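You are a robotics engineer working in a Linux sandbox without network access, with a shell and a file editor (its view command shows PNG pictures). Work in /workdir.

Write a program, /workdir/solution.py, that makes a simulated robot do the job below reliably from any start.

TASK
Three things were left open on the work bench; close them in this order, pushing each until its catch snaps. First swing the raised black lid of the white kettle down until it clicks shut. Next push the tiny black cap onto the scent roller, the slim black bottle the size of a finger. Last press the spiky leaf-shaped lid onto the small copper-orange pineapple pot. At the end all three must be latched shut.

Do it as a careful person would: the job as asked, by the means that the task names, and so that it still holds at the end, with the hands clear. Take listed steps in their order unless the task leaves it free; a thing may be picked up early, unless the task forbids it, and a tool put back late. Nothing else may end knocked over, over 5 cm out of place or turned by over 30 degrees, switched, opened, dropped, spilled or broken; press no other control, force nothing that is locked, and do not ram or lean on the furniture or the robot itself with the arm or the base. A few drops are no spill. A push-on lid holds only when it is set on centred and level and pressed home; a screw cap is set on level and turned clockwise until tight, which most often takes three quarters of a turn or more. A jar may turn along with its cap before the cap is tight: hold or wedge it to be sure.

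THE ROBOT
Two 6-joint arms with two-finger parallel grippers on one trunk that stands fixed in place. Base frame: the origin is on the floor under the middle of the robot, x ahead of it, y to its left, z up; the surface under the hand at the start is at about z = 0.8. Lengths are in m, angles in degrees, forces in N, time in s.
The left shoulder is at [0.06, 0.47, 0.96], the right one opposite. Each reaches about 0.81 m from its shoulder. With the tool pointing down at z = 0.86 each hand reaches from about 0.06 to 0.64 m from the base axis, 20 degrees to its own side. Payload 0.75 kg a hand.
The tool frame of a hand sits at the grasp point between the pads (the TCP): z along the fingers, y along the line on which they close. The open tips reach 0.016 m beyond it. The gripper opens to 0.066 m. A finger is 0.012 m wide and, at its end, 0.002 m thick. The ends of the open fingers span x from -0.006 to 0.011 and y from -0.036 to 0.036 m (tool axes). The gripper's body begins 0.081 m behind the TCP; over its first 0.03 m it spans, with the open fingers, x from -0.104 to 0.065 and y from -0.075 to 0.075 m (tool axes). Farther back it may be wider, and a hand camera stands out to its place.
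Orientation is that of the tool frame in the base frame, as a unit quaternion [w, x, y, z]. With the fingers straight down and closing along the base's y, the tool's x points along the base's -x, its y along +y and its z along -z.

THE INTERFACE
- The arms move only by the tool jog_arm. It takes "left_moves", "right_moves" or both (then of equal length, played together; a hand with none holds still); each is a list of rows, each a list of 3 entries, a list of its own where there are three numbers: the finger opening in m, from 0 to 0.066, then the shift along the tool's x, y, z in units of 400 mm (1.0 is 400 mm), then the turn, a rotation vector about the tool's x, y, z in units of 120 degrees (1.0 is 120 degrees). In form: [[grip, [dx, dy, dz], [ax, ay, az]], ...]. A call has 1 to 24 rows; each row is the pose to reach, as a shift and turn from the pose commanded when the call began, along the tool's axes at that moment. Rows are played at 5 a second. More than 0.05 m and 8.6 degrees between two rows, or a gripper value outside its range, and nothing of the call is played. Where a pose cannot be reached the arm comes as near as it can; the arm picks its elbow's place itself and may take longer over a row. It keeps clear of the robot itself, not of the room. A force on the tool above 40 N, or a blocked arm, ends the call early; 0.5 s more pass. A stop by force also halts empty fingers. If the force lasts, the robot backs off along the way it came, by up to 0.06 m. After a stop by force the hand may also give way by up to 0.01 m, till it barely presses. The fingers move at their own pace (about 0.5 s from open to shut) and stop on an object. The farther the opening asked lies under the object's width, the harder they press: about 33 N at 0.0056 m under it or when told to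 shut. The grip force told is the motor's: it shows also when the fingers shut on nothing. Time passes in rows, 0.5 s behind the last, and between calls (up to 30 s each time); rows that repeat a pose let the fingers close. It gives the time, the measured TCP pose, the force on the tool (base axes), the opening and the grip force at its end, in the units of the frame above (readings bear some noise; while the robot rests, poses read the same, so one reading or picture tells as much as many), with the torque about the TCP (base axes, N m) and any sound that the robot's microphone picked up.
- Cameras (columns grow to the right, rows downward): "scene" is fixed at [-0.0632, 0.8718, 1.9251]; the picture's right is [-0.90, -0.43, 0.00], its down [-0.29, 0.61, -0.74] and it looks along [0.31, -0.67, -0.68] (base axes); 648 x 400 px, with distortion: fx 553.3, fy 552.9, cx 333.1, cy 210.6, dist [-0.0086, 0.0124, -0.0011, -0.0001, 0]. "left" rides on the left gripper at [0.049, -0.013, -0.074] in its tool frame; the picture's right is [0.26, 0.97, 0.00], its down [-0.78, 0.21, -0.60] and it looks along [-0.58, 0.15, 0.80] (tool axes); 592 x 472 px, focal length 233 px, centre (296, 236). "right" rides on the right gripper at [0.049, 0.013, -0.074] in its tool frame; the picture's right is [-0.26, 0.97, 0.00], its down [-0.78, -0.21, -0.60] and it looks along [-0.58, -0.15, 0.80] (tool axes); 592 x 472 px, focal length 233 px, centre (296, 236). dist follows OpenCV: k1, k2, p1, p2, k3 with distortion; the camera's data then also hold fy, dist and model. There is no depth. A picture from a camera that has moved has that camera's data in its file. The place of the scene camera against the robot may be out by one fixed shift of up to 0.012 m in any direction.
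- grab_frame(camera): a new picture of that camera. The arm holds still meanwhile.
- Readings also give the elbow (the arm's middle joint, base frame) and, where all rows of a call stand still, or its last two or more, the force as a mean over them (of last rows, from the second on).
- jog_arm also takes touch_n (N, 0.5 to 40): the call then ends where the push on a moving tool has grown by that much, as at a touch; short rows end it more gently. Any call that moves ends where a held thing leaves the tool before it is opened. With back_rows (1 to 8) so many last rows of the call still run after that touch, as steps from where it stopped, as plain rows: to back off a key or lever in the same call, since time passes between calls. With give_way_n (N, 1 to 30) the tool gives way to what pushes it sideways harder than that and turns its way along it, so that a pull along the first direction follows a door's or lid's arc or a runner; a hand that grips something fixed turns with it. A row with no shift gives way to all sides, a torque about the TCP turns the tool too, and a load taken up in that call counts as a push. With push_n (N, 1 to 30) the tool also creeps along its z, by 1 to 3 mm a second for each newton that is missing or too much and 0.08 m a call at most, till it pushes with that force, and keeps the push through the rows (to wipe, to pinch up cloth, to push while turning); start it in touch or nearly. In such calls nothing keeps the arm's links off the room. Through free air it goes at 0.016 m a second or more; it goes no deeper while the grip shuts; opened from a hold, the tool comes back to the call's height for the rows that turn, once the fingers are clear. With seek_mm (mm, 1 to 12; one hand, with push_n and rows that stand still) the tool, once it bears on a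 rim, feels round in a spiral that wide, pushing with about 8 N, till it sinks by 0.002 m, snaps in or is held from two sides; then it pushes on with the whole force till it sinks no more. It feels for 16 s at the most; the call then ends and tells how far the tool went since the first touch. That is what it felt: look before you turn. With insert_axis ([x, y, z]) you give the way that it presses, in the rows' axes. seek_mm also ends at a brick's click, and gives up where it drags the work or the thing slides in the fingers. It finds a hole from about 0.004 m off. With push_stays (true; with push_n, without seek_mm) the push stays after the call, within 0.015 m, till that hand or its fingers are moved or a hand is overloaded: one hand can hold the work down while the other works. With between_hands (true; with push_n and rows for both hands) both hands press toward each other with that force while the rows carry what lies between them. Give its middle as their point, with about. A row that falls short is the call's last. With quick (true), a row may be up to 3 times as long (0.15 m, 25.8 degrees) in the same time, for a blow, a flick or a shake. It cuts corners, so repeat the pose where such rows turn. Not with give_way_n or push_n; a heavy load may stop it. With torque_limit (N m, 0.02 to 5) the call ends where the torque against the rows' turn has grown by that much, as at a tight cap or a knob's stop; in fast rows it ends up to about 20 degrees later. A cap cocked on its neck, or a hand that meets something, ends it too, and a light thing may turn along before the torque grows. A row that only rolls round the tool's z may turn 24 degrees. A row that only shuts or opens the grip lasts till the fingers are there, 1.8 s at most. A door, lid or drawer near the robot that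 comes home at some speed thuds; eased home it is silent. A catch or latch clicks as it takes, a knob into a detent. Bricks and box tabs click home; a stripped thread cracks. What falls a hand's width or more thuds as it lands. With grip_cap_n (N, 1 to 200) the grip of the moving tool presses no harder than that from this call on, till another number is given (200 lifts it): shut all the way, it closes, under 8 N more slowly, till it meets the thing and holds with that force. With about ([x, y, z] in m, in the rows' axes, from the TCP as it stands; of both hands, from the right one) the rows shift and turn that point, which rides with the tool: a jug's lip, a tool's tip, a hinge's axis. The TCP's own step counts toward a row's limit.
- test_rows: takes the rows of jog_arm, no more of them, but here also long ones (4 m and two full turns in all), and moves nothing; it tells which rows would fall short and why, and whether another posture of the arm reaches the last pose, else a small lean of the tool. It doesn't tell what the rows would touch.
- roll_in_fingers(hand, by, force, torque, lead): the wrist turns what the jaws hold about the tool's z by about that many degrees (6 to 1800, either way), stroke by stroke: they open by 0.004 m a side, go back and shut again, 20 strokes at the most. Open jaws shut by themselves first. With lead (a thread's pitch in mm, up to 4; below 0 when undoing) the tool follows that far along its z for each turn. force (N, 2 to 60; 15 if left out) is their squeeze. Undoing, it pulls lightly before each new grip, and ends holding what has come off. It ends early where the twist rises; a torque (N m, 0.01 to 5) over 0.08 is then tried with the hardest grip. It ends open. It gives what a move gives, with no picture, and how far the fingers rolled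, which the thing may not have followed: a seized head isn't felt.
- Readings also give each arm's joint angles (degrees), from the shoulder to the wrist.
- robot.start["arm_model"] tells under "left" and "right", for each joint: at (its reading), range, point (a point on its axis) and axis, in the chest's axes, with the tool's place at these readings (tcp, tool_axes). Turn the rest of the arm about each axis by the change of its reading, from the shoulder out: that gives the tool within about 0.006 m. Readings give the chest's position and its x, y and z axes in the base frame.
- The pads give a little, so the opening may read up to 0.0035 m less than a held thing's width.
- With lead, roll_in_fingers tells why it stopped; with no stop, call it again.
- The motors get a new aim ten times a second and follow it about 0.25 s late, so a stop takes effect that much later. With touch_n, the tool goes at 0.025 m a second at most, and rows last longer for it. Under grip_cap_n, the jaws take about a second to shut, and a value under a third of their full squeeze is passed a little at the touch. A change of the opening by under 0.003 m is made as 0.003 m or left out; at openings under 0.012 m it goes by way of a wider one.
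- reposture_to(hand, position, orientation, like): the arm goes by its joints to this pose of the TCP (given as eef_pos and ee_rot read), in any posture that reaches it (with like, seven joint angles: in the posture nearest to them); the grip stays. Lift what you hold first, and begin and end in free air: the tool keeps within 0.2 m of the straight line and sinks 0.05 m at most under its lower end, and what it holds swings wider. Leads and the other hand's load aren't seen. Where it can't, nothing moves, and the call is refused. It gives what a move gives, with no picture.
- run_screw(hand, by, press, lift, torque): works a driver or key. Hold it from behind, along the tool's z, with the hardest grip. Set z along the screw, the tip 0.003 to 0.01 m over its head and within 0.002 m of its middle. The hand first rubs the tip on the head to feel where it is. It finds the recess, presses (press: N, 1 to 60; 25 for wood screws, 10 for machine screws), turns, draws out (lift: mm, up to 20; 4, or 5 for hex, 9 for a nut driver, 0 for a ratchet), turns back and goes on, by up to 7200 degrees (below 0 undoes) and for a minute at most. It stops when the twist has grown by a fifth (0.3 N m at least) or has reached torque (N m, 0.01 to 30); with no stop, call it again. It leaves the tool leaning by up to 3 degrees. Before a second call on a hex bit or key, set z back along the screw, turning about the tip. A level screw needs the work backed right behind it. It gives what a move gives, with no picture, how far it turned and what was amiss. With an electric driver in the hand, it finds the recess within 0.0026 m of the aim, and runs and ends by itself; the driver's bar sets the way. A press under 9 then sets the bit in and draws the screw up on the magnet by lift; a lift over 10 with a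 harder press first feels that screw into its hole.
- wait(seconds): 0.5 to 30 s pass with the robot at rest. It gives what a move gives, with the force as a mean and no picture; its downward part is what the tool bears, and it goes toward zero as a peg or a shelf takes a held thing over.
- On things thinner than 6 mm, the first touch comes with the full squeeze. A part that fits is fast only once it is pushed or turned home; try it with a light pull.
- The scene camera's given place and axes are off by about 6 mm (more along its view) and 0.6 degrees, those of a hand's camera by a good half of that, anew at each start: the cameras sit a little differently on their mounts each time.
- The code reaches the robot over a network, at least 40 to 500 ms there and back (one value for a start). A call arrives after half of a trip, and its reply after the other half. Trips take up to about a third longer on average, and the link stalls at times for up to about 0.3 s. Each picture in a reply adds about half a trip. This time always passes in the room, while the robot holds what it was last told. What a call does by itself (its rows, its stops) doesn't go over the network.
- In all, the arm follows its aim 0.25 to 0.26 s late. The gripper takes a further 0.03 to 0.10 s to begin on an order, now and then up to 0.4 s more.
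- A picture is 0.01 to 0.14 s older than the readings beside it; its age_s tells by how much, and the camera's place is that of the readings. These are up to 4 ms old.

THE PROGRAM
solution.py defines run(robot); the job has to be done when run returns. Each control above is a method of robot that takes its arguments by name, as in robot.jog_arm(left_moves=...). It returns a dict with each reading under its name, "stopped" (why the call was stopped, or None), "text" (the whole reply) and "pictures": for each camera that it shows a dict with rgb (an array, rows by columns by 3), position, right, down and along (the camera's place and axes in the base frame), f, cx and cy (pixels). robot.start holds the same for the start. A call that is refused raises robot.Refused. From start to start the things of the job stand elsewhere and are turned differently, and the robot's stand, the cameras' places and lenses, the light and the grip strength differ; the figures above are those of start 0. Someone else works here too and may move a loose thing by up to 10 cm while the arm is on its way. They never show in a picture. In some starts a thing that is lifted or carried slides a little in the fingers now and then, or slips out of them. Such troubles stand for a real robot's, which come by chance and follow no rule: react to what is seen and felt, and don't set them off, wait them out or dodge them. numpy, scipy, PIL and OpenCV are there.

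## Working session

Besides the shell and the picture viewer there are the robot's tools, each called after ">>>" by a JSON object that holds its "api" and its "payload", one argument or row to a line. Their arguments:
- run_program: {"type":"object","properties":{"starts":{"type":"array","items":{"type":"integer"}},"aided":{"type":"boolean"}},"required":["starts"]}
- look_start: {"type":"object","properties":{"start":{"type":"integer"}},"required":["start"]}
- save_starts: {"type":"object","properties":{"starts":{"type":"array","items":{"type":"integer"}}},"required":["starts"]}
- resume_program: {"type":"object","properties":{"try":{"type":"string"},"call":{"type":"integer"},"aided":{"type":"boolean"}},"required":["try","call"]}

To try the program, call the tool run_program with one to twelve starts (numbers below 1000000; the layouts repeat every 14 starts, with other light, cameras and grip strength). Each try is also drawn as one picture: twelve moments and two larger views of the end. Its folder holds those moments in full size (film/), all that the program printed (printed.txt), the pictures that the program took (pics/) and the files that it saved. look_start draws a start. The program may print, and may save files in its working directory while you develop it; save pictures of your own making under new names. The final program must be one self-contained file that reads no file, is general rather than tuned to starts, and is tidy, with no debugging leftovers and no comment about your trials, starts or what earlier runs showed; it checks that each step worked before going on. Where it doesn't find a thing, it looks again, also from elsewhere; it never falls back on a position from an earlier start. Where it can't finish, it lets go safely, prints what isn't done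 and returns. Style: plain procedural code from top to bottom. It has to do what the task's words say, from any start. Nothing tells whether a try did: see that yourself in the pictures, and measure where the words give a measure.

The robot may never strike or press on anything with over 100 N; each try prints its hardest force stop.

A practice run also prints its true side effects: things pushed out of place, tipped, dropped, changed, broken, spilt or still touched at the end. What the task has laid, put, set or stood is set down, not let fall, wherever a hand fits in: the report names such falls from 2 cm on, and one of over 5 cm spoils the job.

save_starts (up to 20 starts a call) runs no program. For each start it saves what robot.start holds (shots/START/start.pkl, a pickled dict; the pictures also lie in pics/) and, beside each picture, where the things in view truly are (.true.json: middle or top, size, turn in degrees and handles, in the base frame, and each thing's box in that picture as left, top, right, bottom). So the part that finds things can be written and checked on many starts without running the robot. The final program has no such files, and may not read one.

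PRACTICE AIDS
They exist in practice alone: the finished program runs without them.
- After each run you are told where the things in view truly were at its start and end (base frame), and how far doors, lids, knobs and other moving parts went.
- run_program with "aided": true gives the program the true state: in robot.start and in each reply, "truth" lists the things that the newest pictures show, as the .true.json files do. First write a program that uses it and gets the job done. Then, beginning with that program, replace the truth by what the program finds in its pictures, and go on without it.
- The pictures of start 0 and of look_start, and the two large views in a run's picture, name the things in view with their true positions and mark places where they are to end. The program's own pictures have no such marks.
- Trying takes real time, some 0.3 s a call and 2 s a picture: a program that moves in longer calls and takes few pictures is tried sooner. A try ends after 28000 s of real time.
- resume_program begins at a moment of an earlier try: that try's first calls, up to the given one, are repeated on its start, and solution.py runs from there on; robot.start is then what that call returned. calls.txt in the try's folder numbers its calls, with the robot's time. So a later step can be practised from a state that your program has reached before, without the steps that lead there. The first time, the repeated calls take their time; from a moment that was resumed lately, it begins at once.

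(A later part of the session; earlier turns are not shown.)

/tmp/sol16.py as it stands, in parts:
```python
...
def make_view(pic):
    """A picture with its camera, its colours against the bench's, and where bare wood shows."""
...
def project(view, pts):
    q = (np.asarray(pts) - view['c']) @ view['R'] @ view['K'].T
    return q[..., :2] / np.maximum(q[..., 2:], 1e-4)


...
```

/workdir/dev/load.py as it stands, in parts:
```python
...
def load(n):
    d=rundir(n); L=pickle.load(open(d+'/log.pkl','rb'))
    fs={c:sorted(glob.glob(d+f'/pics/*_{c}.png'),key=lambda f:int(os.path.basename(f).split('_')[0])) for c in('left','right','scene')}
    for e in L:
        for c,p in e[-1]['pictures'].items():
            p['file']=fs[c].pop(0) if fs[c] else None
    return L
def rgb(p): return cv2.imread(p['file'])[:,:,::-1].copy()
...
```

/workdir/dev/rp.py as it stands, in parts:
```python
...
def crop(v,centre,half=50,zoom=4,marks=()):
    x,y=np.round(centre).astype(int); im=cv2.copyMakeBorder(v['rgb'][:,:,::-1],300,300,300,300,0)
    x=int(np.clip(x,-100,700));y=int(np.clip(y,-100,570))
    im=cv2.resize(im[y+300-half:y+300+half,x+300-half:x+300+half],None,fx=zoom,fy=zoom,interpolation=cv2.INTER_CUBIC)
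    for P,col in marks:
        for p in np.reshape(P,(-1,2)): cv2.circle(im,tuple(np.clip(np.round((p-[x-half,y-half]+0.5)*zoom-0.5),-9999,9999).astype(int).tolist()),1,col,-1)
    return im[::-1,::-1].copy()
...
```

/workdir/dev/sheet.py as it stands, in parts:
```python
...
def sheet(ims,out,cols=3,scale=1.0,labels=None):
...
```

>>> {"api": "run_program", "payload": {
  "starts": [14,15,16,17,18,19,20,21,22,23,24,27],
  "aided": true
}}

```text
start 14: the program ran to its end; ended at 208 s after 166 calls; force stops 0; side effects: none; picture: runs/016_start14/film.png
truly, at the start (base frame, m): kettle lid middle [0.397, 0.129, 1.056], turned to 81.9 degrees (shut 0.0, open 82.0); scent roller middle [0.463, -0.134, 0.824], turned -42.0 degrees; pineapple pot middle [0.556, -0.197, 0.833], turned 177.0 degrees; roller cap middle [0.4, -0.17, 0.81], turned 0.0 degrees; pineapple lid middle [0.47, -0.39, 0.823], turned 0.0 degrees; kettle switch middle [0.395, 0.227, 0.822], turned to -0.0 degrees (shut 0.0, open 14.0)
truly, at the end (base frame, m): kettle lid middle [0.447, 0.129, 0.999], turned to -0.0 degrees (shut 0.0, open 82.0); scent roller middle [0.464, -0.133, 0.824], turned -42.0 degrees; pineapple pot middle [0.555, -0.196, 0.833], turned 177.0 degrees; pineapple lid middle [0.555, -0.196, 0.883], turned 17.0 degrees; roller cap middle [0.464, -0.133, 0.853], turned -2.0 degrees; add key middle [0.531, -0.505, 0.859], slid to -0.0 (shut 0.0, open 0.002); start key middle [0.531, -0.545, 0.859], slid to -0.0 (shut 0.0, open 0.002); kettle switch middle [0.395, 0.227, 0.822], turned to 0.0 degrees (shut 0.0, open 14.0); hold timer middle [0.525, -0.545, 0.829], turned -90.0 degrees; clear key middle [0.531, -0.585, 0.859], slid to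 -0.0 (shut 0.0, open 0.002); kettle middle [0.419, 0.13, 0.898], turned -180.0 degrees; mat spray trigger middle [0.71, -0.519, 0.98], turned to -0.0 degrees (shut 0.0, open 20.0)
truly, parts that move: kettle lid turns from 0 (shut) to 82 (open) degrees: 81.9 at the start, -0 to 81.9 on the way, -0 at the end; kettle switch turns from 0 (shut) to 14 (open) degrees: -0 at the start, -0 to -0 on the way, 0 at the end; add key slides from 0 (shut) to 2 (open) mm: -0 at the start, -0 to -0 on the way, -0 at the end; start key slides from 0 (shut) to 2 (open) mm: -0 at the start, -0 to -0 on the way, -0 at the end; middle bench drawer slides from 0 (shut) to 360 (open) mm: 0 at the start, 0 to 0 on the way, 0 at the end; mat spray trigger turns from 0 (shut) to 20 (open) degrees: -0 at the start, -0 to -0 on the way, -0 at the end; clear key slides from 0 (shut) to 2 (open) mm: -0 at the start, -0 to -0 on the way, -0 at the end
All three are latched.

start 15: the program ran to its end; ended at 201 s after 133 calls; force stops 0; side effects: none; picture: runs/016_start15/film.png
truly, at the start (base frame, m): kettle lid middle [0.397, 0.129, 1.056], turned to 81.9 degrees (shut 0.0, open 82.0); scent roller middle [0.431, -0.202, 0.824], turned 56.0 degrees; pineapple pot middle [0.595, -0.339, 0.833], turned -110.0 degrees; roller cap middle [0.4, -0.17, 0.81], turned 0.0 degrees; kettle switch middle [0.395, 0.227, 0.822], turned to -0.0 degrees (shut 0.0, open 14.0); pineapple lid middle [0.47, -0.39, 0.823], turned 0.0 degrees
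truly, at the end (base frame, m): kettle lid middle [0.447, 0.129, 0.999], turned to -0.0 degrees (shut 0.0, open 82.0); scent roller middle [0.429, -0.203, 0.824], turned 56.0 degrees; pineapple pot middle [0.595, -0.339, 0.833], turned -110.0 degrees; roller cap middle [0.429, -0.203, 0.853], turned 44.0 degrees; pineapple lid middle [0.595, -0.339, 0.883], turned 2.0 degrees; add key middle [0.531, -0.505, 0.859], slid to -0.0 (shut 0.0, open 0.002); start key middle [0.531, -0.545, 0.859], slid to -0.0 (shut 0.0, open 0.002); kettle switch middle [0.395, 0.227, 0.822], turned to 0.0 degrees (shut 0.0, open 14.0); hold timer middle [0.525, -0.545, 0.829], turned -90.0 degrees; clear key middle [0.531, -0.585, 0.859], slid to -0.0 (shut 0.0, open 0.002); kettle middle [0.419, 0.13, 0.898], turned -180.0 degrees; mat spray trigger middle [0.71, -0.519, 0.98], turned to -0.0 degrees (shut 0.0, open 20.0)
truly, parts that move: kettle lid turns from 0 (shut) to 82 (open) degrees: 81.9 at the start, -0 to 81.9 on the way, -0 at the end; kettle switch turns from 0 (shut) to 14 (open) degrees: -0 at the start, -0 to -0 on the way, 0 at the end; add key slides from 0 (shut) to 2 (open) mm: -0 at the start, -0 to -0 on the way, -0 at the end; start key slides from 0 (shut) to 2 (open) mm: -0 at the start, -0 to -0 on the way, -0 at the end; mat spray trigger turns from 0 (shut) to 20 (open) degrees: -0 at the start, -0 to -0 on the way, -0 at the end; clear key slides from 0 (shut) to 2 (open) mm: -0 at the start, -0 to -0 on the way, -0 at the end
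All three are latched.

start 16: the program ran to its end; ended at 156 s after 135 calls; force stops 0; side effects: none; picture: runs/016_start16/film.png
truly, at the start (base frame, m): kettle lid middle [0.397, 0.129, 1.056], turned to 81.9 degrees (shut 0.0, open 82.0); scent roller middle [0.341, -0.113, 0.824], turned 92.0 degrees; pineapple pot middle [0.564, -0.354, 0.833], turned 173.0 degrees; roller cap middle [0.4, -0.17, 0.81], turned 0.0 degrees; pineapple lid middle [0.47, -0.39, 0.823], turned 0.0 degrees; kettle switch middle [0.395, 0.227, 0.822], turned to -0.0 degrees (shut 0.0, open 14.0)
truly, at the end (base frame, m): kettle lid middle [0.447, 0.129, 0.999], turned to -0.0 degrees (shut 0.0, open 82.0); scent roller middle [0.34, -0.113, 0.824], turned 93.0 degrees; pineapple pot middle [0.563, -0.354, 0.833], turned 173.0 degrees; pineapple lid middle [0.563, -0.354, 0.883], turned 2.0 degrees; roller cap middle [0.34, -0.113, 0.853], turned 10.0 degrees; add key middle [0.531, -0.505, 0.859], slid to -0.0 (shut 0.0, open 0.002); start key middle [0.531, -0.545, 0.859], slid to -0.0 (shut 0.0, open 0.002); hold timer middle [0.525, -0.545, 0.829], turned -90.0 degrees; kettle switch middle [0.395, 0.227, 0.822], turned to 0.0 degrees (shut 0.0, open 14.0); clear key middle [0.531, -0.585, 0.859], slid to -0.0 (shut 0.0, open 0.002); mat spray trigger middle [0.71, -0.519, 0.98], turned to -0.0 degrees (shut 0.0, open 20.0); kettle middle [0.419, 0.13, 0.898], turned -180.0 degrees
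truly, parts that move: kettle lid turns from 0 (shut) to 82 (open) degrees: 81.9 at the start, -0 to 81.9 on the way, -0 at the end; kettle switch turns from 0 (shut) to 14 (open) degrees: -0 at the start, -0 to -0 on the way, 0 at the end; add key slides from 0 (shut) to 2 (open) mm: -0 at the start, -0 to -0 on the way, -0 at the end; start key slides from 0 (shut) to 2 (open) mm: -0 at the start, -0 to -0 on the way, -0 at the end; middle bench drawer slides from 0 (shut) to 360 (open) mm: 0 at the start, 0 to 0 on the way, 0 at the end; mat spray trigger turns from 0 (shut) to 20 (open) degrees: -0 at the start, -0 to -0 on the way, -0 at the end; clear key slides from 0 (shut) to 2 (open) mm: -0 at the start, -0 to -0 on the way, -0 at the end
All three are latched.

start 17: the program ran to its end; ended at 180 s after 135 calls; force stops 0; side effects: none; picture: runs/016_start17/film.png
truly, at the start (base frame, m): kettle lid middle [0.397, 0.129, 1.056], turned to 81.9 degrees (shut 0.0, open 82.0); scent roller middle [0.457, -0.239, 0.824], turned 79.0 degrees; pineapple pot middle [0.565, -0.34, 0.833], turned 1.0 degrees; roller cap middle [0.4, -0.17, 0.81], turned 0.0 degrees; pineapple lid middle [0.47, -0.39, 0.823], turned 0.0 degrees; kettle switch middle [0.395, 0.227, 0.822], turned to -0.0 degrees (shut 0.0, open 14.0)
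truly, at the end (base frame, m): kettle lid middle [0.447, 0.129, 0.999], turned to -0.0 degrees (shut 0.0, open 82.0); scent roller middle [0.458, -0.239, 0.824], turned 80.0 degrees; pineapple pot middle [0.564, -0.34, 0.833], turned 1.0 degrees; roller cap middle [0.458, -0.239, 0.853], turned -11.0 degrees; pineapple lid middle [0.564, -0.34, 0.883], turned 3.0 degrees; add key middle [0.531, -0.505, 0.859], slid to -0.0 (shut 0.0, open 0.002); start key middle [0.531, -0.545, 0.859], slid to -0.0 (shut 0.0, open 0.002); kettle switch middle [0.395, 0.227, 0.822], turned to 0.0 degrees (shut 0.0, open 14.0); hold timer middle [0.525, -0.545, 0.829], turned -90.0 degrees; clear key middle [0.531, -0.585, 0.859], slid to -0.0 (shut 0.0, open 0.002); kettle middle [0.419, 0.13, 0.898], turned -180.0 degrees; mat spray trigger middle [0.71, -0.519, 0.98], turned to -0.0 degrees (shut 0.0, open 20.0)
truly, parts that move: kettle lid turns from 0 (shut) to 82 (open) degrees: 81.9 at the start, -0 to 81.9 on the way, -0 at the end; kettle switch turns from 0 (shut) to 14 (open) degrees: -0 at the start, -0 to -0 on the way, 0 at the end; add key slides from 0 (shut) to 2 (open) mm: -0 at the start, -0 to -0 on the way, -0 at the end; start key slides from 0 (shut) to 2 (open) mm: -0 at the start, -0 to -0 on the way, -0 at the end; mat spray trigger turns from 0 (shut) to 20 (open) degrees: -0 at the start, -0 to -0 on the way, -0 at the end; clear key slides from 0 (shut) to 2 (open) mm: -0 at the start, -0 to -0 on the way, -0 at the end
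All three are latched.

start 18: the program ran to its end; ended at 181 s after 135 calls; force stops 0; side effects: none; picture: runs/016_start18/film.png
truly, at the start (base frame, m): kettle lid middle [0.397, 0.129, 1.056], turned to 81.9 degrees (shut 0.0, open 82.0); scent roller middle [0.378, -0.141, 0.824], turned 139.0 degrees; pineapple pot middle [0.548, -0.314, 0.833], turned 55.0 degrees; roller cap middle [0.4, -0.17, 0.81], turned 0.0 degrees; pineapple lid middle [0.47, -0.39, 0.823], turned 0.0 degrees; kettle switch middle [0.395, 0.227, 0.822], turned to -0.0 degrees (shut 0.0, open 14.0)
truly, at the end (base frame, m): kettle lid middle [0.447, 0.129, 0.999], turned to -0.0 degrees (shut 0.0, open 82.0); scent roller middle [0.378, -0.141, 0.824], turned 139.0 degrees; pineapple pot middle [0.547, -0.315, 0.833], turned 55.0 degrees; pineapple lid middle [0.547, -0.315, 0.883], turned 6.0 degrees; roller cap middle [0.378, -0.141, 0.853], turned -61.0 degrees; add key middle [0.531, -0.505, 0.859], slid to -0.0 (shut 0.0, open 0.002); start key middle [0.531, -0.545, 0.859], slid to -0.0 (shut 0.0, open 0.002); kettle switch middle [0.395, 0.227, 0.822], turned to 0.0 degrees (shut 0.0, open 14.0); hold timer middle [0.525, -0.545, 0.829], turned -90.0 degrees; clear key middle [0.531, -0.585, 0.859], slid to -0.0 (shut 0.0, open 0.002); kettle middle [0.419, 0.13, 0.898], turned -180.0 degrees; mat spray trigger middle [0.71, -0.519, 0.98], turned to -0.0 degrees (shut 0.0, open 20.0)
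truly, parts that move: kettle lid turns from 0 (shut) to 82 (open) degrees: 81.9 at the start, -0 to 81.9 on the way, -0 at the end; kettle switch turns from 0 (shut) to 14 (open) degrees: -0 at the start, -0 to -0 on the way, 0 at the end; add key slides from 0 (shut) to 2 (open) mm: -0 at the start, -0 to -0 on the way, -0 at the end; start key slides from 0 (shut) to 2 (open) mm: -0 at the start, -0 to -0 on the way, -0 at the end; middle bench drawer slides from 0 (shut) to 360 (open) mm: 0 at the start, 0 to 0 on the way, 0 at the end; mat spray trigger turns from 0 (shut) to 20 (open) degrees: -0 at the start, -0 to -0 on the way, -0 at the end; clear key slides from 0 (shut) to 2 (open) mm: -0 at the start, -0 to -0 on the way, -0 at the end
All three are latched.

start 19: the program ran to its end; ended at 200 s after 139 calls; force stops 0; side effects: none; picture: runs/016_start19/film.png
truly, at the start (base frame, m): kettle lid middle [0.397, 0.129, 1.056], turned to 81.9 degrees (shut 0.0, open 82.0); scent roller middle [0.346, -0.065, 0.824], turned -116.0 degrees; pineapple pot middle [0.544, -0.363, 0.833], turned 29.0 degrees; roller cap middle [0.4, -0.17, 0.81], turned 0.0 degrees; kettle switch middle [0.395, 0.227, 0.822], turned to -0.0 degrees (shut 0.0, open 14.0); pineapple lid middle [0.47, -0.39, 0.823], turned 0.0 degrees
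truly, at the end (base frame, m): kettle lid middle [0.447, 0.129, 0.999], turned to -0.0 degrees (shut 0.0, open 82.0); scent roller middle [0.345, -0.064, 0.824], turned -116.0 degrees; pineapple pot middle [0.544, -0.363, 0.833], turned 29.0 degrees; pineapple lid middle [0.544, -0.363, 0.883], turned 1.0 degrees; roller cap middle [0.345, -0.064, 0.853], turned 12.0 degrees; add key middle [0.531, -0.505, 0.859], slid to -0.0 (shut 0.0, open 0.002); start key middle [0.531, -0.545, 0.859], slid to -0.0 (shut 0.0, open 0.002); hold timer middle [0.525, -0.545, 0.829], turned -90.0 degrees; kettle switch middle [0.395, 0.227, 0.822], turned to 0.0 degrees (shut 0.0, open 14.0); clear key middle [0.531, -0.585, 0.859], slid to -0.0 (shut 0.0, open 0.002); mat spray trigger middle [0.71, -0.519, 0.98], turned to -0.0 degrees (shut 0.0, open 20.0); kettle middle [0.419, 0.13, 0.898], turned -180.0 degrees
truly, parts that move: kettle lid turns from 0 (shut) to 82 (open) degrees: 81.9 at the start, -0 to 81.9 on the way, -0 at the end; kettle switch turns from 0 (shut) to 14 (open) degrees: -0 at the start, -0 to -0 on the way, 0 at the end; add key slides from 0 (shut) to 2 (open) mm: -0 at the start, -0 to -0 on the way, -0 at the end; middle bench drawer slides from 0 (shut) to 360 (open) mm: 0 at the start, 0 to 0 on the way, 0 at the end; start key slides from 0 (shut) to 2 (open) mm: -0 at the start, -0 to -0 on the way, -0 at the end; mat spray trigger turns from 0 (shut) to 20 (open) degrees: -0 at the start, -0 to -0 on the way, -0 at the end; clear key slides from 0 (shut) to 2 (open) mm: -0 at the start, -0 to -0 on the way, -0 at the end
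All three are latched.

start 20: the program ran to its end; ended at 157 s after 137 calls; force stops 0; side effects: none; picture: runs/016_start20/film.png
truly, at the start (base frame, m): kettle lid middle [0.397, 0.129, 1.056], turned to 81.9 degrees (shut 0.0, open 82.0); scent roller middle [0.404, -0.094, 0.824], turned -80.0 degrees; pineapple pot middle [0.54, -0.266, 0.833], turned -36.0 degrees; roller cap middle [0.4, -0.17, 0.81], turned 0.0 degrees; pineapple lid middle [0.47, -0.39, 0.823], turned 0.0 degrees; kettle switch middle [0.395, 0.227, 0.822], turned to -0.0 degrees (shut 0.0, open 14.0)
truly, at the end (base frame, m): kettle lid middle [0.447, 0.129, 0.999], turned to -0.0 degrees (shut 0.0, open 82.0); scent roller middle [0.403, -0.094, 0.824], turned -80.0 degrees; pineapple pot middle [0.539, -0.265, 0.833], turned -36.0 degrees; pineapple lid middle [0.539, -0.265, 0.883], turned 12.0 degrees; roller cap middle [0.403, -0.094, 0.853], turned 6.0 degrees; add key middle [0.531, -0.505, 0.859], slid to -0.0 (shut 0.0, open 0.002); start key middle [0.531, -0.545, 0.859], slid to -0.0 (shut 0.0, open 0.002); kettle switch middle [0.395, 0.227, 0.822], turned to 0.0 degrees (shut 0.0, open 14.0); hold timer middle [0.525, -0.545, 0.829], turned -90.0 degrees; clear key middle [0.531, -0.585, 0.859], slid to -0.0 (shut 0.0, open 0.002); kettle middle [0.419, 0.13, 0.898], turned -180.0 degrees
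truly, parts that move: kettle lid turns from 0 (shut) to 82 (open) degrees: 81.9 at the start, -0 to 81.9 on the way, -0 at the end; kettle switch turns from 0 (shut) to 14 (open) degrees: -0 at the start, -0 to -0 on the way, 0 at the end; add key slides from 0 (shut) to 2 (open) mm: -0 at the start, -0 to -0 on the way, -0 at the end; start key slides from 0 (shut) to 2 (open) mm: -0 at the start, -0 to -0 on the way, -0 at the end; middle bench drawer slides from 0 (shut) to 360 (open) mm: 0 at the start, 0 to 0 on the way, 0 at the end; mat spray trigger turns from 0 (shut) to 20 (open) degrees: -0 at the start, -0 to -0 on the way, -0 at the end; clear key slides from 0 (shut) to 2 (open) mm: -0 at the start, -0 to -0 on the way, -0 at the end
All three are latched.

start 21: the program ran to its end; ended at 156 s after 137 calls; force stops 0; side effects: none; picture: runs/016_start21/film.png
truly, at the start (base frame, m): kettle lid middle [0.397, 0.079, 1.056], turned to 81.9 degrees (shut 0.0, open 82.0); scent roller middle [0.447, -0.278, 0.824], turned -179.0 degrees; pineapple pot middle [0.513, -0.29, 0.833], turned -40.0 degrees; roller cap middle [0.4, -0.22, 0.81], turned 0.0 degrees
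truly, at the end (base frame, m): kettle lid middle [0.447, 0.079, 0.999], turned to -0.0 degrees (shut 0.0, open 82.0); scent roller middle [0.447, -0.278, 0.824], turned -179.0 degrees; pineapple pot middle [0.513, -0.29, 0.833], turned -40.0 degrees; roller cap middle [0.447, -0.278, 0.853], turned -10.0 degrees; pineapple lid middle [0.513, -0.29, 0.883], turned 17.0 degrees; add key middle [0.531, -0.555, 0.859], slid to -0.0 (shut 0.0, open 0.002); start key middle [0.531, -0.595, 0.859], slid to -0.0 (shut 0.0, open 0.002); kettle switch middle [0.395, 0.177, 0.822], turned to 0.0 degrees (shut 0.0, open 14.0); hold timer middle [0.525, -0.595, 0.829], turned -90.0 degrees; kettle middle [0.419, 0.08, 0.898], turned -180.0 degrees
truly, parts that move: kettle lid turns from 0 (shut) to 82 (open) degrees: 81.9 at the start, -0 to 81.9 on the way, -0 at the end; kettle switch turns from 0 (shut) to 14 (open) degrees: -0 at the start, -0 to -0 on the way, 0 at the end; mat spray trigger turns from 0 (shut) to 20 (open) degrees: -0 at the start, -0 to -0 on the way, -0 at the end; add key slides from 0 (shut) to 2 (open) mm: -0 at the start, -0 to -0 on the way, -0 at the end; start key slides from 0 (shut) to 2 (open) mm: -0 at the start, -0 to -0 on the way, -0 at the end; clear key slides from 0 (shut) to 2 (open) mm: -0 at the start, -0 to -0 on the way, -0 at the end
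All three are latched.

start 22: the program ran to its end; ended at 166 s after 144 calls; force stops 0; side effects: none; picture: runs/016_start22/film.png
truly, at the start (base frame, m): kettle lid middle [0.397, 0.079, 1.056], turned to 81.9 degrees (shut 0.0, open 82.0); scent roller middle [0.482, -0.183, 0.824], turned -174.0 degrees; pineapple pot middle [0.506, -0.337, 0.833], turned 94.0 degrees; roller cap middle [0.4, -0.22, 0.81], turned 0.0 degrees; pineapple lid middle [0.47, -0.44, 0.823], turned 0.0 degrees
truly, at the end (base frame, m): kettle lid middle [0.447, 0.079, 0.999], turned to -0.0 degrees (shut 0.0, open 82.0); scent roller middle [0.483, -0.183, 0.824], turned -174.0 degrees; pineapple pot middle [0.502, -0.264, 0.833], turned 93.0 degrees; pineapple lid middle [0.502, -0.264, 0.883], turned 21.0 degrees; roller cap middle [0.483, -0.183, 0.853], turned -2.0 degrees; add key middle [0.531, -0.555, 0.859], slid to -0.0 (shut 0.0, open 0.002); start key middle [0.531, -0.595, 0.859], slid to -0.0 (shut 0.0, open 0.002); kettle switch middle [0.395, 0.177, 0.822], turned to 0.0 degrees (shut 0.0, open 14.0); hold timer middle [0.525, -0.595, 0.829], turned -90.0 degrees; kettle middle [0.419, 0.08, 0.898], turned -180.0 degrees
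truly, parts that move: kettle lid turns from 0 (shut) to 82 (open) degrees: 81.9 at the start, -0 to 81.9 on the way, -0 at the end; kettle switch turns from 0 (shut) to 14 (open) degrees: -0 at the start, -0 to -0 on the way, 0 at the end; add key slides from 0 (shut) to 2 (open) mm: -0 at the start, -0 to -0 on the way, -0 at the end; mat spray trigger turns from 0 (shut) to 20 (open) degrees: -0 at the start, -0 to -0 on the way, -0 at the end; start key slides from 0 (shut) to 2 (open) mm: -0 at the start, -0 to -0 on the way, -0 at the end; clear key slides from 0 (shut) to 2 (open) mm: -0 at the start, -0 to -0 on the way, -0 at the end
All three are latched.

start 23: the program ran to its end; ended at 163 s after 135 calls; force stops 0; side effects: none; picture: runs/016_start23/film.png
truly, at the start (base frame, m): kettle lid middle [0.397, 0.129, 1.056], turned to 81.9 degrees (shut 0.0, open 82.0); scent roller middle [0.48, 0.018, 0.824], turned 26.0 degrees; pineapple pot middle [0.547, -0.218, 0.833], turned 26.0 degrees; roller cap middle [0.4, -0.17, 0.81], turned 0.0 degrees; kettle switch middle [0.395, 0.227, 0.822], turned to -0.0 degrees (shut 0.0, open 14.0); pineapple lid middle [0.47, -0.39, 0.823], turned 0.0 degrees
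truly, at the end (base frame, m): kettle lid middle [0.447, 0.129, 0.999], turned to -0.0 degrees (shut 0.0, open 82.0); scent roller middle [0.478, 0.018, 0.824], turned 26.0 degrees; pineapple pot middle [0.546, -0.218, 0.833], turned 26.0 degrees; pineapple lid middle [0.546, -0.218, 0.883], turned 16.0 degrees; add key middle [0.531, -0.505, 0.859], slid to -0.0 (shut 0.0, open 0.002); kettle switch middle [0.395, 0.227, 0.822], turned to 0.0 degrees (shut 0.0, open 14.0); start key middle [0.531, -0.545, 0.859], slid to -0.0 (shut 0.0, open 0.002); roller cap middle [0.478, 0.018, 0.853], turned 27.0 degrees; hold timer middle [0.525, -0.545, 0.829], turned -90.0 degrees; clear key middle [0.531, -0.585, 0.859], slid to -0.0 (shut 0.0, open 0.002); kettle middle [0.419, 0.13, 0.898], turned -180.0 degrees
truly, parts that move: kettle lid turns from 0 (shut) to 82 (open) degrees: 81.9 at the start, -0 to 81.9 on the way, -0 at the end; kettle switch turns from 0 (shut) to 14 (open) degrees: -0 at the start, -0 to -0 on the way, 0 at the end; add key slides from 0 (shut) to 2 (open) mm: -0 at the start, -0 to -0 on the way, -0 at the end; start key slides from 0 (shut) to 2 (open) mm: -0 at the start, -0 to -0 on the way, -0 at the end; mat spray trigger turns from 0 (shut) to 20 (open) degrees: -0 at the start, -0 to -0 on the way, -0 at the end; clear key slides from 0 (shut) to 2 (open) mm: -0 at the start, -0 to -0 on the way, -0 at the end
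All three are latched.

start 24: the program ran to its end; ended at 220 s after 157 calls; force stops 0; side effects: none; picture: runs/016_start24/film.png
truly, at the start (base frame, m): kettle lid middle [0.397, 0.129, 1.056], turned to 81.9 degrees (shut 0.0, open 82.0); scent roller middle [0.415, -0.143, 0.824], turned -92.0 degrees; pineapple pot middle [0.596, -0.206, 0.833], turned 1.0 degrees; roller cap middle [0.4, -0.17, 0.81], turned 0.0 degrees; kettle switch middle [0.395, 0.227, 0.822], turned to -0.0 degrees (shut 0.0, open 14.0); kettle middle [0.419, 0.13, 0.898], turned -180.0 degrees
truly, at the end (base frame, m): kettle lid middle [0.447, 0.129, 0.999], turned to -0.0 degrees (shut 0.0, open 82.0); scent roller middle [0.415, -0.142, 0.824], turned -91.0 degrees; pineapple pot middle [0.551, -0.172, 0.833], turned 8.0 degrees; roller cap middle [0.415, -0.142, 0.853], turned -19.0 degrees; pineapple lid middle [0.551, -0.172, 0.883], turned 20.0 degrees; add key middle [0.531, -0.505, 0.859], slid to -0.0 (shut 0.0, open 0.002); start key middle [0.531, -0.545, 0.859], slid to -0.0 (shut 0.0, open 0.002); kettle switch middle [0.395, 0.227, 0.822], turned to 0.0 degrees (shut 0.0, open 14.0); hold timer middle [0.525, -0.545, 0.829], turned -90.0 degrees; clear key middle [0.531, -0.585, 0.859], slid to -0.0 (shut 0.0, open 0.002); kettle middle [0.419, 0.13, 0.898], turned -180.0 degrees
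truly, parts that move: kettle lid turns from 0 (shut) to 82 (open) degrees: 81.9 at the start, -0 to 81.9 on the way, -0 at the end; kettle switch turns from 0 (shut) to 14 (open) degrees: -0 at the start, -0 to -0 on the way, 0 at the end; add key slides from 0 (shut) to 2 (open) mm: -0 at the start, -0 to -0 on the way, -0 at the end; start key slides from 0 (shut) to 2 (open) mm: -0 at the start, -0 to -0 on the way, -0 at the end; clear key slides from 0 (shut) to 2 (open) mm: -0 at the start, -0 to -0 on the way, -0 at the end; mat spray trigger turns from 0 (shut) to 20 (open) degrees: -0 at the start, -0 to -0 on the way, -0 at the end
All three are latched.

start 27: the program ran to its end; ended at 166 s after 143 calls; force stops 0; side effects: none; picture: runs/016_start27/film.png
truly, at the start (base frame, m): kettle lid middle [0.397, 0.129, 1.056], turned to 81.9 degrees (shut 0.0, open 82.0); scent roller middle [0.372, -0.107, 0.824], turned 99.0 degrees; pineapple pot middle [0.604, -0.221, 0.833], turned 109.0 degrees; roller cap middle [0.4, -0.17, 0.81], turned 0.0 degrees; kettle switch middle [0.395, 0.227, 0.822], turned to -0.0 degrees (shut 0.0, open 14.0); pineapple lid middle [0.47, -0.39, 0.823], turned 0.0 degrees
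truly, at the end (base frame, m): kettle lid middle [0.447, 0.129, 0.999], turned to -0.0 degrees (shut 0.0, open 82.0); scent roller middle [0.372, -0.107, 0.824], turned 99.0 degrees; pineapple pot middle [0.598, -0.151, 0.833], turned 108.0 degrees; roller cap middle [0.372, -0.107, 0.853], turned 8.0 degrees; add key middle [0.531, -0.505, 0.859], slid to -0.0 (shut 0.0, open 0.002); pineapple lid middle [0.598, -0.151, 0.883], turned 19.0 degrees; start key middle [0.531, -0.545, 0.859], slid to -0.0 (shut 0.0, open 0.002); hold timer middle [0.525, -0.545, 0.829], turned -90.0 degrees; kettle switch middle [0.395, 0.227, 0.822], turned to 0.0 degrees (shut 0.0, open 14.0); clear key middle [0.531, -0.585, 0.859], slid to -0.0 (shut 0.0, open 0.002); mat spray trigger middle [0.71, -0.519, 0.98], turned to -0.0 degrees (shut 0.0, open 20.0); kettle middle [0.419, 0.13, 0.898], turned -180.0 degrees; sponge middle [0.625, -0.525, 0.816]
truly, parts that move: kettle lid turns from 0 (shut) to 82 (open) degrees: 81.9 at the start, -0 to 81.9 on the way, -0 at the end; kettle switch turns from 0 (shut) to 14 (open) degrees: -0 at the start, -0 to -0 on the way, 0 at the end; add key slides from 0 (shut) to 2 (open) mm: -0 at the start, -0 to -0 on the way, -0 at the end; start key slides from 0 (shut) to 2 (open) mm: -0 at the start, -0 to -0 on the way, -0 at the end; middle bench drawer slides from 0 (shut) to 360 (open) mm: 0 at the start, 0 to 0 on the way, 0 at the end; mat spray trigger turns from 0 (shut) to 20 (open) degrees: -0 at the start, -0 to -0 on the way, -0 at the end; clear key slides from 0 (shut) to 2 (open) mm: -0 at the start, -0 to -0 on the way, -0 at the end
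All three are latched.
```

```bash
cd /workdir; cat > dev/sum.sh <<'E'
#!/bin/bash
cd /workdir
for d in runs/$1_start*; do echo -n "${d#runs/}: "; grep -e '   in' -e 'Trying' -e 'While' -e '!!' -e 'stance' -e SLID -e None -e detour -e sits $d/dev.txt | sed -e 's/^   in \[ *\([^]]*\)\].*/[\1]/' -e "s/.*'heard': '\(.*\)'}/\1/" -e 's/.*SLID.*change\(.*\)tilt.*/SLID\1/' -e 's/spotted//' -e 's/sits.*\] \[/s[/' | awk '{printf "%s ", $0} END{print ""}' | sed -e 's/  */ /g'; done
E
chmod +x dev/sum.sh; dev/sum.sh 016
```

```text
016_start14: click stance 0.0 [-0.2 -0. 6.5] [-0.2 0.1 3.3] snap s[0.73] stance 0.0 [-0.7 0.4 5.1] [0.5 1.1 4.4] [1.3 1. 4.4] [1.3 0.9 4.1] [3. 0.8 4.3] stance 0.0 [-0.3 0.6 5.9] [-0.3 0.7 5. ] [-0.5 0.5 4.5] [0.1 0.4 4.4] [1.3 0.4 4.1] stance 0.0 [-0.2 0.4 6.7] [0.2 0.4 6.5] [0.2 0.3 4.7] [0.3 0.3 4.2] [0.3 0.5 2.5] snap s[0.91 0. ] 
016_start15: click stance 0.1 [-0.8 0.2 6. ] [-1.2 0.3 4.2] [-1.4 0.3 2.2] snap s[0.75] SLID [ 0. 0.2 -0.3] [-0.1 -0.1 0.1] stance 0.0 [-0.7 -0.2 6.8] [-1.1 0. 5.1] [-0.6 0.3 3.2] snap s[0.89 0. ] 
016_start16: click stance 0.0 [-1. 0. 6.6] [-0.8 0.3 5.1] [-0.5 0.9 3.1] snap s[0.74] stance 0.0 [-1. -0.4 7. ] [-0. -0.3 6.2] [1. -0.1 5.3] [0.8 -0.2 3. ] snap s[0.93 0. ] 
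016_start17: click stance 0.0 [-0.6 -0.2 6.9] [0.2 0. 5.5] [0.9 -0. 3.3] snap s[0.73] stance 0.0 [-1. 0.3 5.7] [-0.6 0.1 4.3] [-0.6 0.4 2.4] snap s[0.92 0. ] 
016_start18: click stance 0.1 [-0.3 -0. 6.3] [-0.1 0.3 4.7] [-0. 0.4 2.4] snap s[0.73] stance 0.0 [-0.4 -0.4 6.4] [-0.3 -0.3 4.6] [-0.8 -0.2 2.9] snap s[0.91 0. ] 
016_start19: click stance 0.0 [-0.7 0.5 6. ] [-0.5 0.5 3.8] [-0.1 0.7 2.1] snap s[0.72] SLID [ 0.5 0.6 -0.6] [-0.4 0.1 0.2] stance 0.0 [-0.4 -0.1 6.5] [-0. 0. 5.] [0.1 0.3 3.3] [0.2 0.2 1.7] snap s[0.92 0. ] 
016_start20: click stance 0.0 [-0.5 0.8 5.6] [-0.4 0.9 3.4] [-0.9 1.1 1.9] snap s[0.72] stance 0.0 [-0.5 0.6 5. ] [0.4 0.6 5.1] [0.8 0.6 3.9] [0.7 0.7 2.6] snap s[0.92 0. ] 
016_start21: click stance 0.0 [-0.7 0.2 6.6] [-0.8 0.3 4.5] [-0.7 0.5 3.2] snap s[0.75] stance 0.0 [-1. -0.1 6.9] [-0.9 -0.1 4.4] [-0.2 -0.1 3.5] [-0.1 0.5 1.9] snap s[0.89 0. ] 
016_start22: click stance 0.0 [0.2 -0. 6. ] [0.7 0.1 4.4] [0.5 0.2 3. ] snap s[0.72] stance 0.0 SLID [-0.8 -0.3 0.6] [ 0.2 -0.6 -0.1] stance 0.0 [0.1 0.6 6. ] [-0.7 0.9 3.7] [-0.7 0.9 2.2] snap s[0.91 0. ] 
016_start23: click stance 2.5 [-0.1 0. 7.1] [-0.4 0.4 6. ] [0. 0.3 3.7] [-1.2 0.5 1.4] snap s[0.78] stance 0.0 [-0.6 0.2 5.8] [-0.2 0.4 2.7] snap s[0.91 0.02] 
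016_start24: click stance 0.0 [0. 0.7 6.7] [0.5 0.9 5.5] [1.1 0.7 3.7] [0.7 0.9 2.1] snap s[0.74] stance 0.1 {'pot': None} stance 0.1 [-0.8 0.4 6.8] [-1. 0.4 5.5] [-1.3 0.6 3.8] [-1.4 0.6 2.5] snap s[0.92 0. ] 
016_start27: click stance 0.0 [-0.2 -0.3 7. ] [0.1 0.2 5.2] [-0.1 -0.1 3.6] [0.1 -0.1 1.7] snap s[0.74] stance 0.6 stance 5.0 SLID [ 0.1 0.3 -0.2] [-0.1 0. 0.1] [-1.3 0. 6.3] [0.1 0.3 5.7] [0.2 0.1 4.4] [0.2 0.4 2.3] snap s[0.85 0.18] 
```

```bash
cd /workdir; awk '/plan/{n++} n==2' runs/016_start14/dev.txt | cut -c1-150 | sed 's/pineapple //' | head -80
```

```text
plan [(10, 2.0), (14, 0.4), (18, 0.0), (22, 0.2), (26, 1.1), (30, 3.4), (35, 7.1), (40, 9.9)]
  lid [ 467.  -387.1] moved [-0.1  0. ] [0.94 0.13]
   lower 6 [-0.1 -0.   0.2] [ 4.1 -1.1  6.3]
  lid [ 467.  -387.4] moved [ 0.  -0.3] [0.92 0.36]
      T 114 lid [0.47, -0.39, 0.823] 1
      T 116 lid [0.465, -0.39, 0.904] 1
      T 117 lid [0.465, -0.39, 0.905] 1
   held  [11.5 -1.2 43.3] change [-1.1  0.   0. ] [ 0.  -1.7 -0.1] tilt 1.3 [0.8 0.4] [0.81 0.42] w 0.0387
  stance 0.0
      T 118 lid [0.558, -0.206, 0.936] 1
      T 119 lid [0.558, -0.2, 0.913] 1
   held  [11.1 -1.2 43.3] change [-0.4  0.   0. ] [ 0.  -0.4  0.1] tilt 1.2 [0.81 0.31] [0.8  0.34] w 0.0387
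  pot [ 551.9 -194. ] moved [-0.2 -0.3] [0.9  0.74]
      T 121 lid [0.555, -0.199, 0.902] 1
      T 122 lid [0.555, -0.199, 0.895] 1
      T 123 lid [0.555, -0.198, 0.892] 1
      T 124 lid [0.554, -0.197, 0.889] 1
   lower 4 [-0.5  0.4 -1.4] [-3.  -2.3  4.5]
   in [-0.7  0.4  5.1] [-3.  -2.3  4.5]
      T 125 lid [0.555, -0.196, 0.888] 1
   in [0.5 1.1 4.4] [7.6 3.  7.5]
      T 126 lid [0.556, -0.196, 0.888] 1
   in [1.3 1.  4.4] [7.4 3.3 8.5]
      T 127 lid [0.556, -0.195, 0.888] 1
   in [1.3 0.9 4.1] [3.4 1.3 9.4]
      T 128 pot [0.557, -0.196, 0.833] 1
      T 128 lid [0.557, -0.195, 0.888] 1
   in [3.  0.8 4.3] [ 9.   5.3 11. ]
      T 129 pot [0.556, -0.197, 0.833] 0
      T 129 lid [0.552, -0.196, 0.901] 1
  stance 0.0
      T 130 lid [0.555, -0.205, 0.915] 2
      T 131 lid [0.557, -0.201, 0.904] 0
      T 132 lid [0.557, -0.201, 0.903] 0
   held  [10.9 -1.1 43.4] change [-0.2  0.   0.1] [ 0.1 -0.1  0.1] tilt 0.1 [0.78 0.23] [0.77 0.25] w 0.0387
  pot [ 551.9 -193.8] moved [0.  0.2] [0.58 0.64]
      T 133 lid [0.556, -0.198, 0.901] 0
      T 134 lid [0.555, -0.197, 0.897] 0
      T 135 lid [0.555, -0.197, 0.893] 0
      T 136 lid [0.554, -0.197, 0.892] 0
      T 137 lid [0.555, -0.197, 0.892] 1
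      T 138 lid [0.554, -0.196, 0.89] 1
   lower 6 [-0.1  0.6 -0.6] [5.8 3.4 5.9]
   in [-0.3  0.6  5.9] [5.8 3.4 5.9]
      T 139 lid [0.554, -0.196, 0.889] 1
   in [-0.3  0.7  5. ] [5.6 2.6 5.4]
      T 140 lid [0.554, -0.196, 0.888] 1
   in [-0.5  0.5  4.5] [ 0.  -1.2  5.4]
      T 141 lid [0.555, -0.196, 0.888] 1
   in [0.1 0.4 4.4] [-0.5 -0.3  6.6]
      T 142 lid [0.556, -0.196, 0.888] 1
   in [1.3 0.4 4.1] [5.4 3.5 8.4]
      T 143 pot [0.555, -0.197, 0.833] 0
      T 143 lid [0.553, -0.197, 0.903] 1
  stance 0.0
      T 144 lid [0.555, -0.204, 0.917] 2
      T 145 lid [0.557, -0.199, 0.905] 1
   held  [11.  -1.2 43.3] change [ 0.1 -0.1 -0.1] [0.  0.2 0. ] tilt 0.4 [0.78 0.28] [0.76 0.25] w 0.0387
  pot [ 551.3 -193.6] moved [-0.6  0.2] [0.62 0.65]
      T 147 lid [0.555, -0.199, 0.897] 1
      T 148 lid [0.555, -0.196, 0.896] 0
      T 149 lid [0.554, -0.196, 0.894] 0
      T 150 lid [0.554, -0.196, 0.893] 0
      T 151 lid [0.554, -0.196, 0.892] 0
      T 152 lid [0.554, -0.196, 0.89] 0
   lower 6 [0.  0.4 0.2] [7.6 4.5 4.8]
   in [-0.2  0.4  6.7] [7.6 4.5 4.8]
      T 153 lid [0.555, -0.196, 0.89] 0
   in [0.2 0.4 6.5] [3.  1.4 5.2]
      T 154 lid [0.555, -0.196, 0.888] 0
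   in [0.2 0.3 4.7] [5.9 3.  6.2]
   in [0.3 0.3 4.2] [6.1 3.5 5.9]
      T 156 pot [0.555, -0.196, 0.833] 0
      T 156 lid [0.555, -0.196, 0.886] 0
   in [0.3 0.5 2.5] [5.1 3.  5.8]
      T 157 lid [0.555, -0.196, 0.884] 0
   push 3 [0.2 0.  1. ] [-2.1 -0.6  4. ]
      T 158 lid [0.554, -0.196, 0.883] 1
  !! 158 195.2 {'heard': 'snap'}
   push 6 [-0.2 -0.3 -0.5] [13.4  7.8 12. ]
```

```bash
cd /workdir/dev; export OMP_NUM_THREADS=1; python - <<'E'
from rp import *
ims=[]
for run in (13,14):
  for d in sorted(glob.glob(f'../runs/0{run}_start*')):
    st=int(d.split('start')[1]); L=load((run,st)); T={}
    for i,(n,kw,r) in enumerate(L):
        T.update({t['name']:t for t in r.get('truth',[])})
        if 't' in r: last=r
        if n=='grab_frame':
            for tn in ('roller cap','pineapple lid'):
                if tn in T and T[tn]['tilt']>30 and np.linalg.norm(np.array(last['right_eef_pos'])[:2]-T[tn]['centre'][:2])<0.05:
                    p=r['pictures']['right']; v=make_view(dict(p,rgb=rgb(p))); c=project(v,np.array(T[tn]['centre']))
                    m=v['black' if 'cap' in tn else 'copper']; k,lab,stt,cen=cv2.connectedComponentsWithStats(np.uint8(m)); j=min((j for j in range(1,k) if stt[j,4]>80),key=lambda j:np.linalg.norm(cen[j]-c))
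                    h=30 if 'cap' in tn else 60
                    im=crop(v,cen[j],h,150/h); ims.append(np.uint8(255*(im/255.)**0.55)); print(len(ims)-1,run,st,i,T[tn])
sheet(ims,'../v/a.png',4,1)
E
grep -h -A1 "heard" ../runs/01[56]*/dev.txt | grep push | awk '{print $2}' | sort -n | uniq -c
```

```text
0 14 5 295 {'name': 'pineapple lid', 'centre': [0.445, -0.38, 0.817], 'size': [0.044, 0.044, 0.046], 'yaw': 65.0, 'tilt': 78, 'foot_top_z': [0.787, 0.846]}
1 14 6 148 {'name': 'roller cap', 'centre': [0.374, -0.156, 0.807], 'size': [0.014, 0.014, 0.021], 'yaw': -10.0, 'tilt': 90, 'foot_top_z': [0.798, 0.815]}
2 14 6 150 {'name': 'roller cap', 'centre': [0.374, -0.156, 0.807], 'size': [0.014, 0.014, 0.021], 'yaw': -10.0, 'tilt': 90, 'foot_top_z': [0.798, 0.815]}
3 14 6 297 {'name': 'pineapple lid', 'centre': [0.495, -0.3, 0.817], 'size': [0.044, 0.044, 0.046], 'yaw': -33.0, 'tilt': 78, 'foot_top_z': [0.781, 0.852]}
4 14 6 299 {'name': 'pineapple lid', 'centre': [0.495, -0.3, 0.817], 'size': [0.044, 0.044, 0.046], 'yaw': -33.0, 'tilt': 78, 'foot_top_z': [0.781, 0.852]}
     11 3
     29 6
     17 9
      6 12
```

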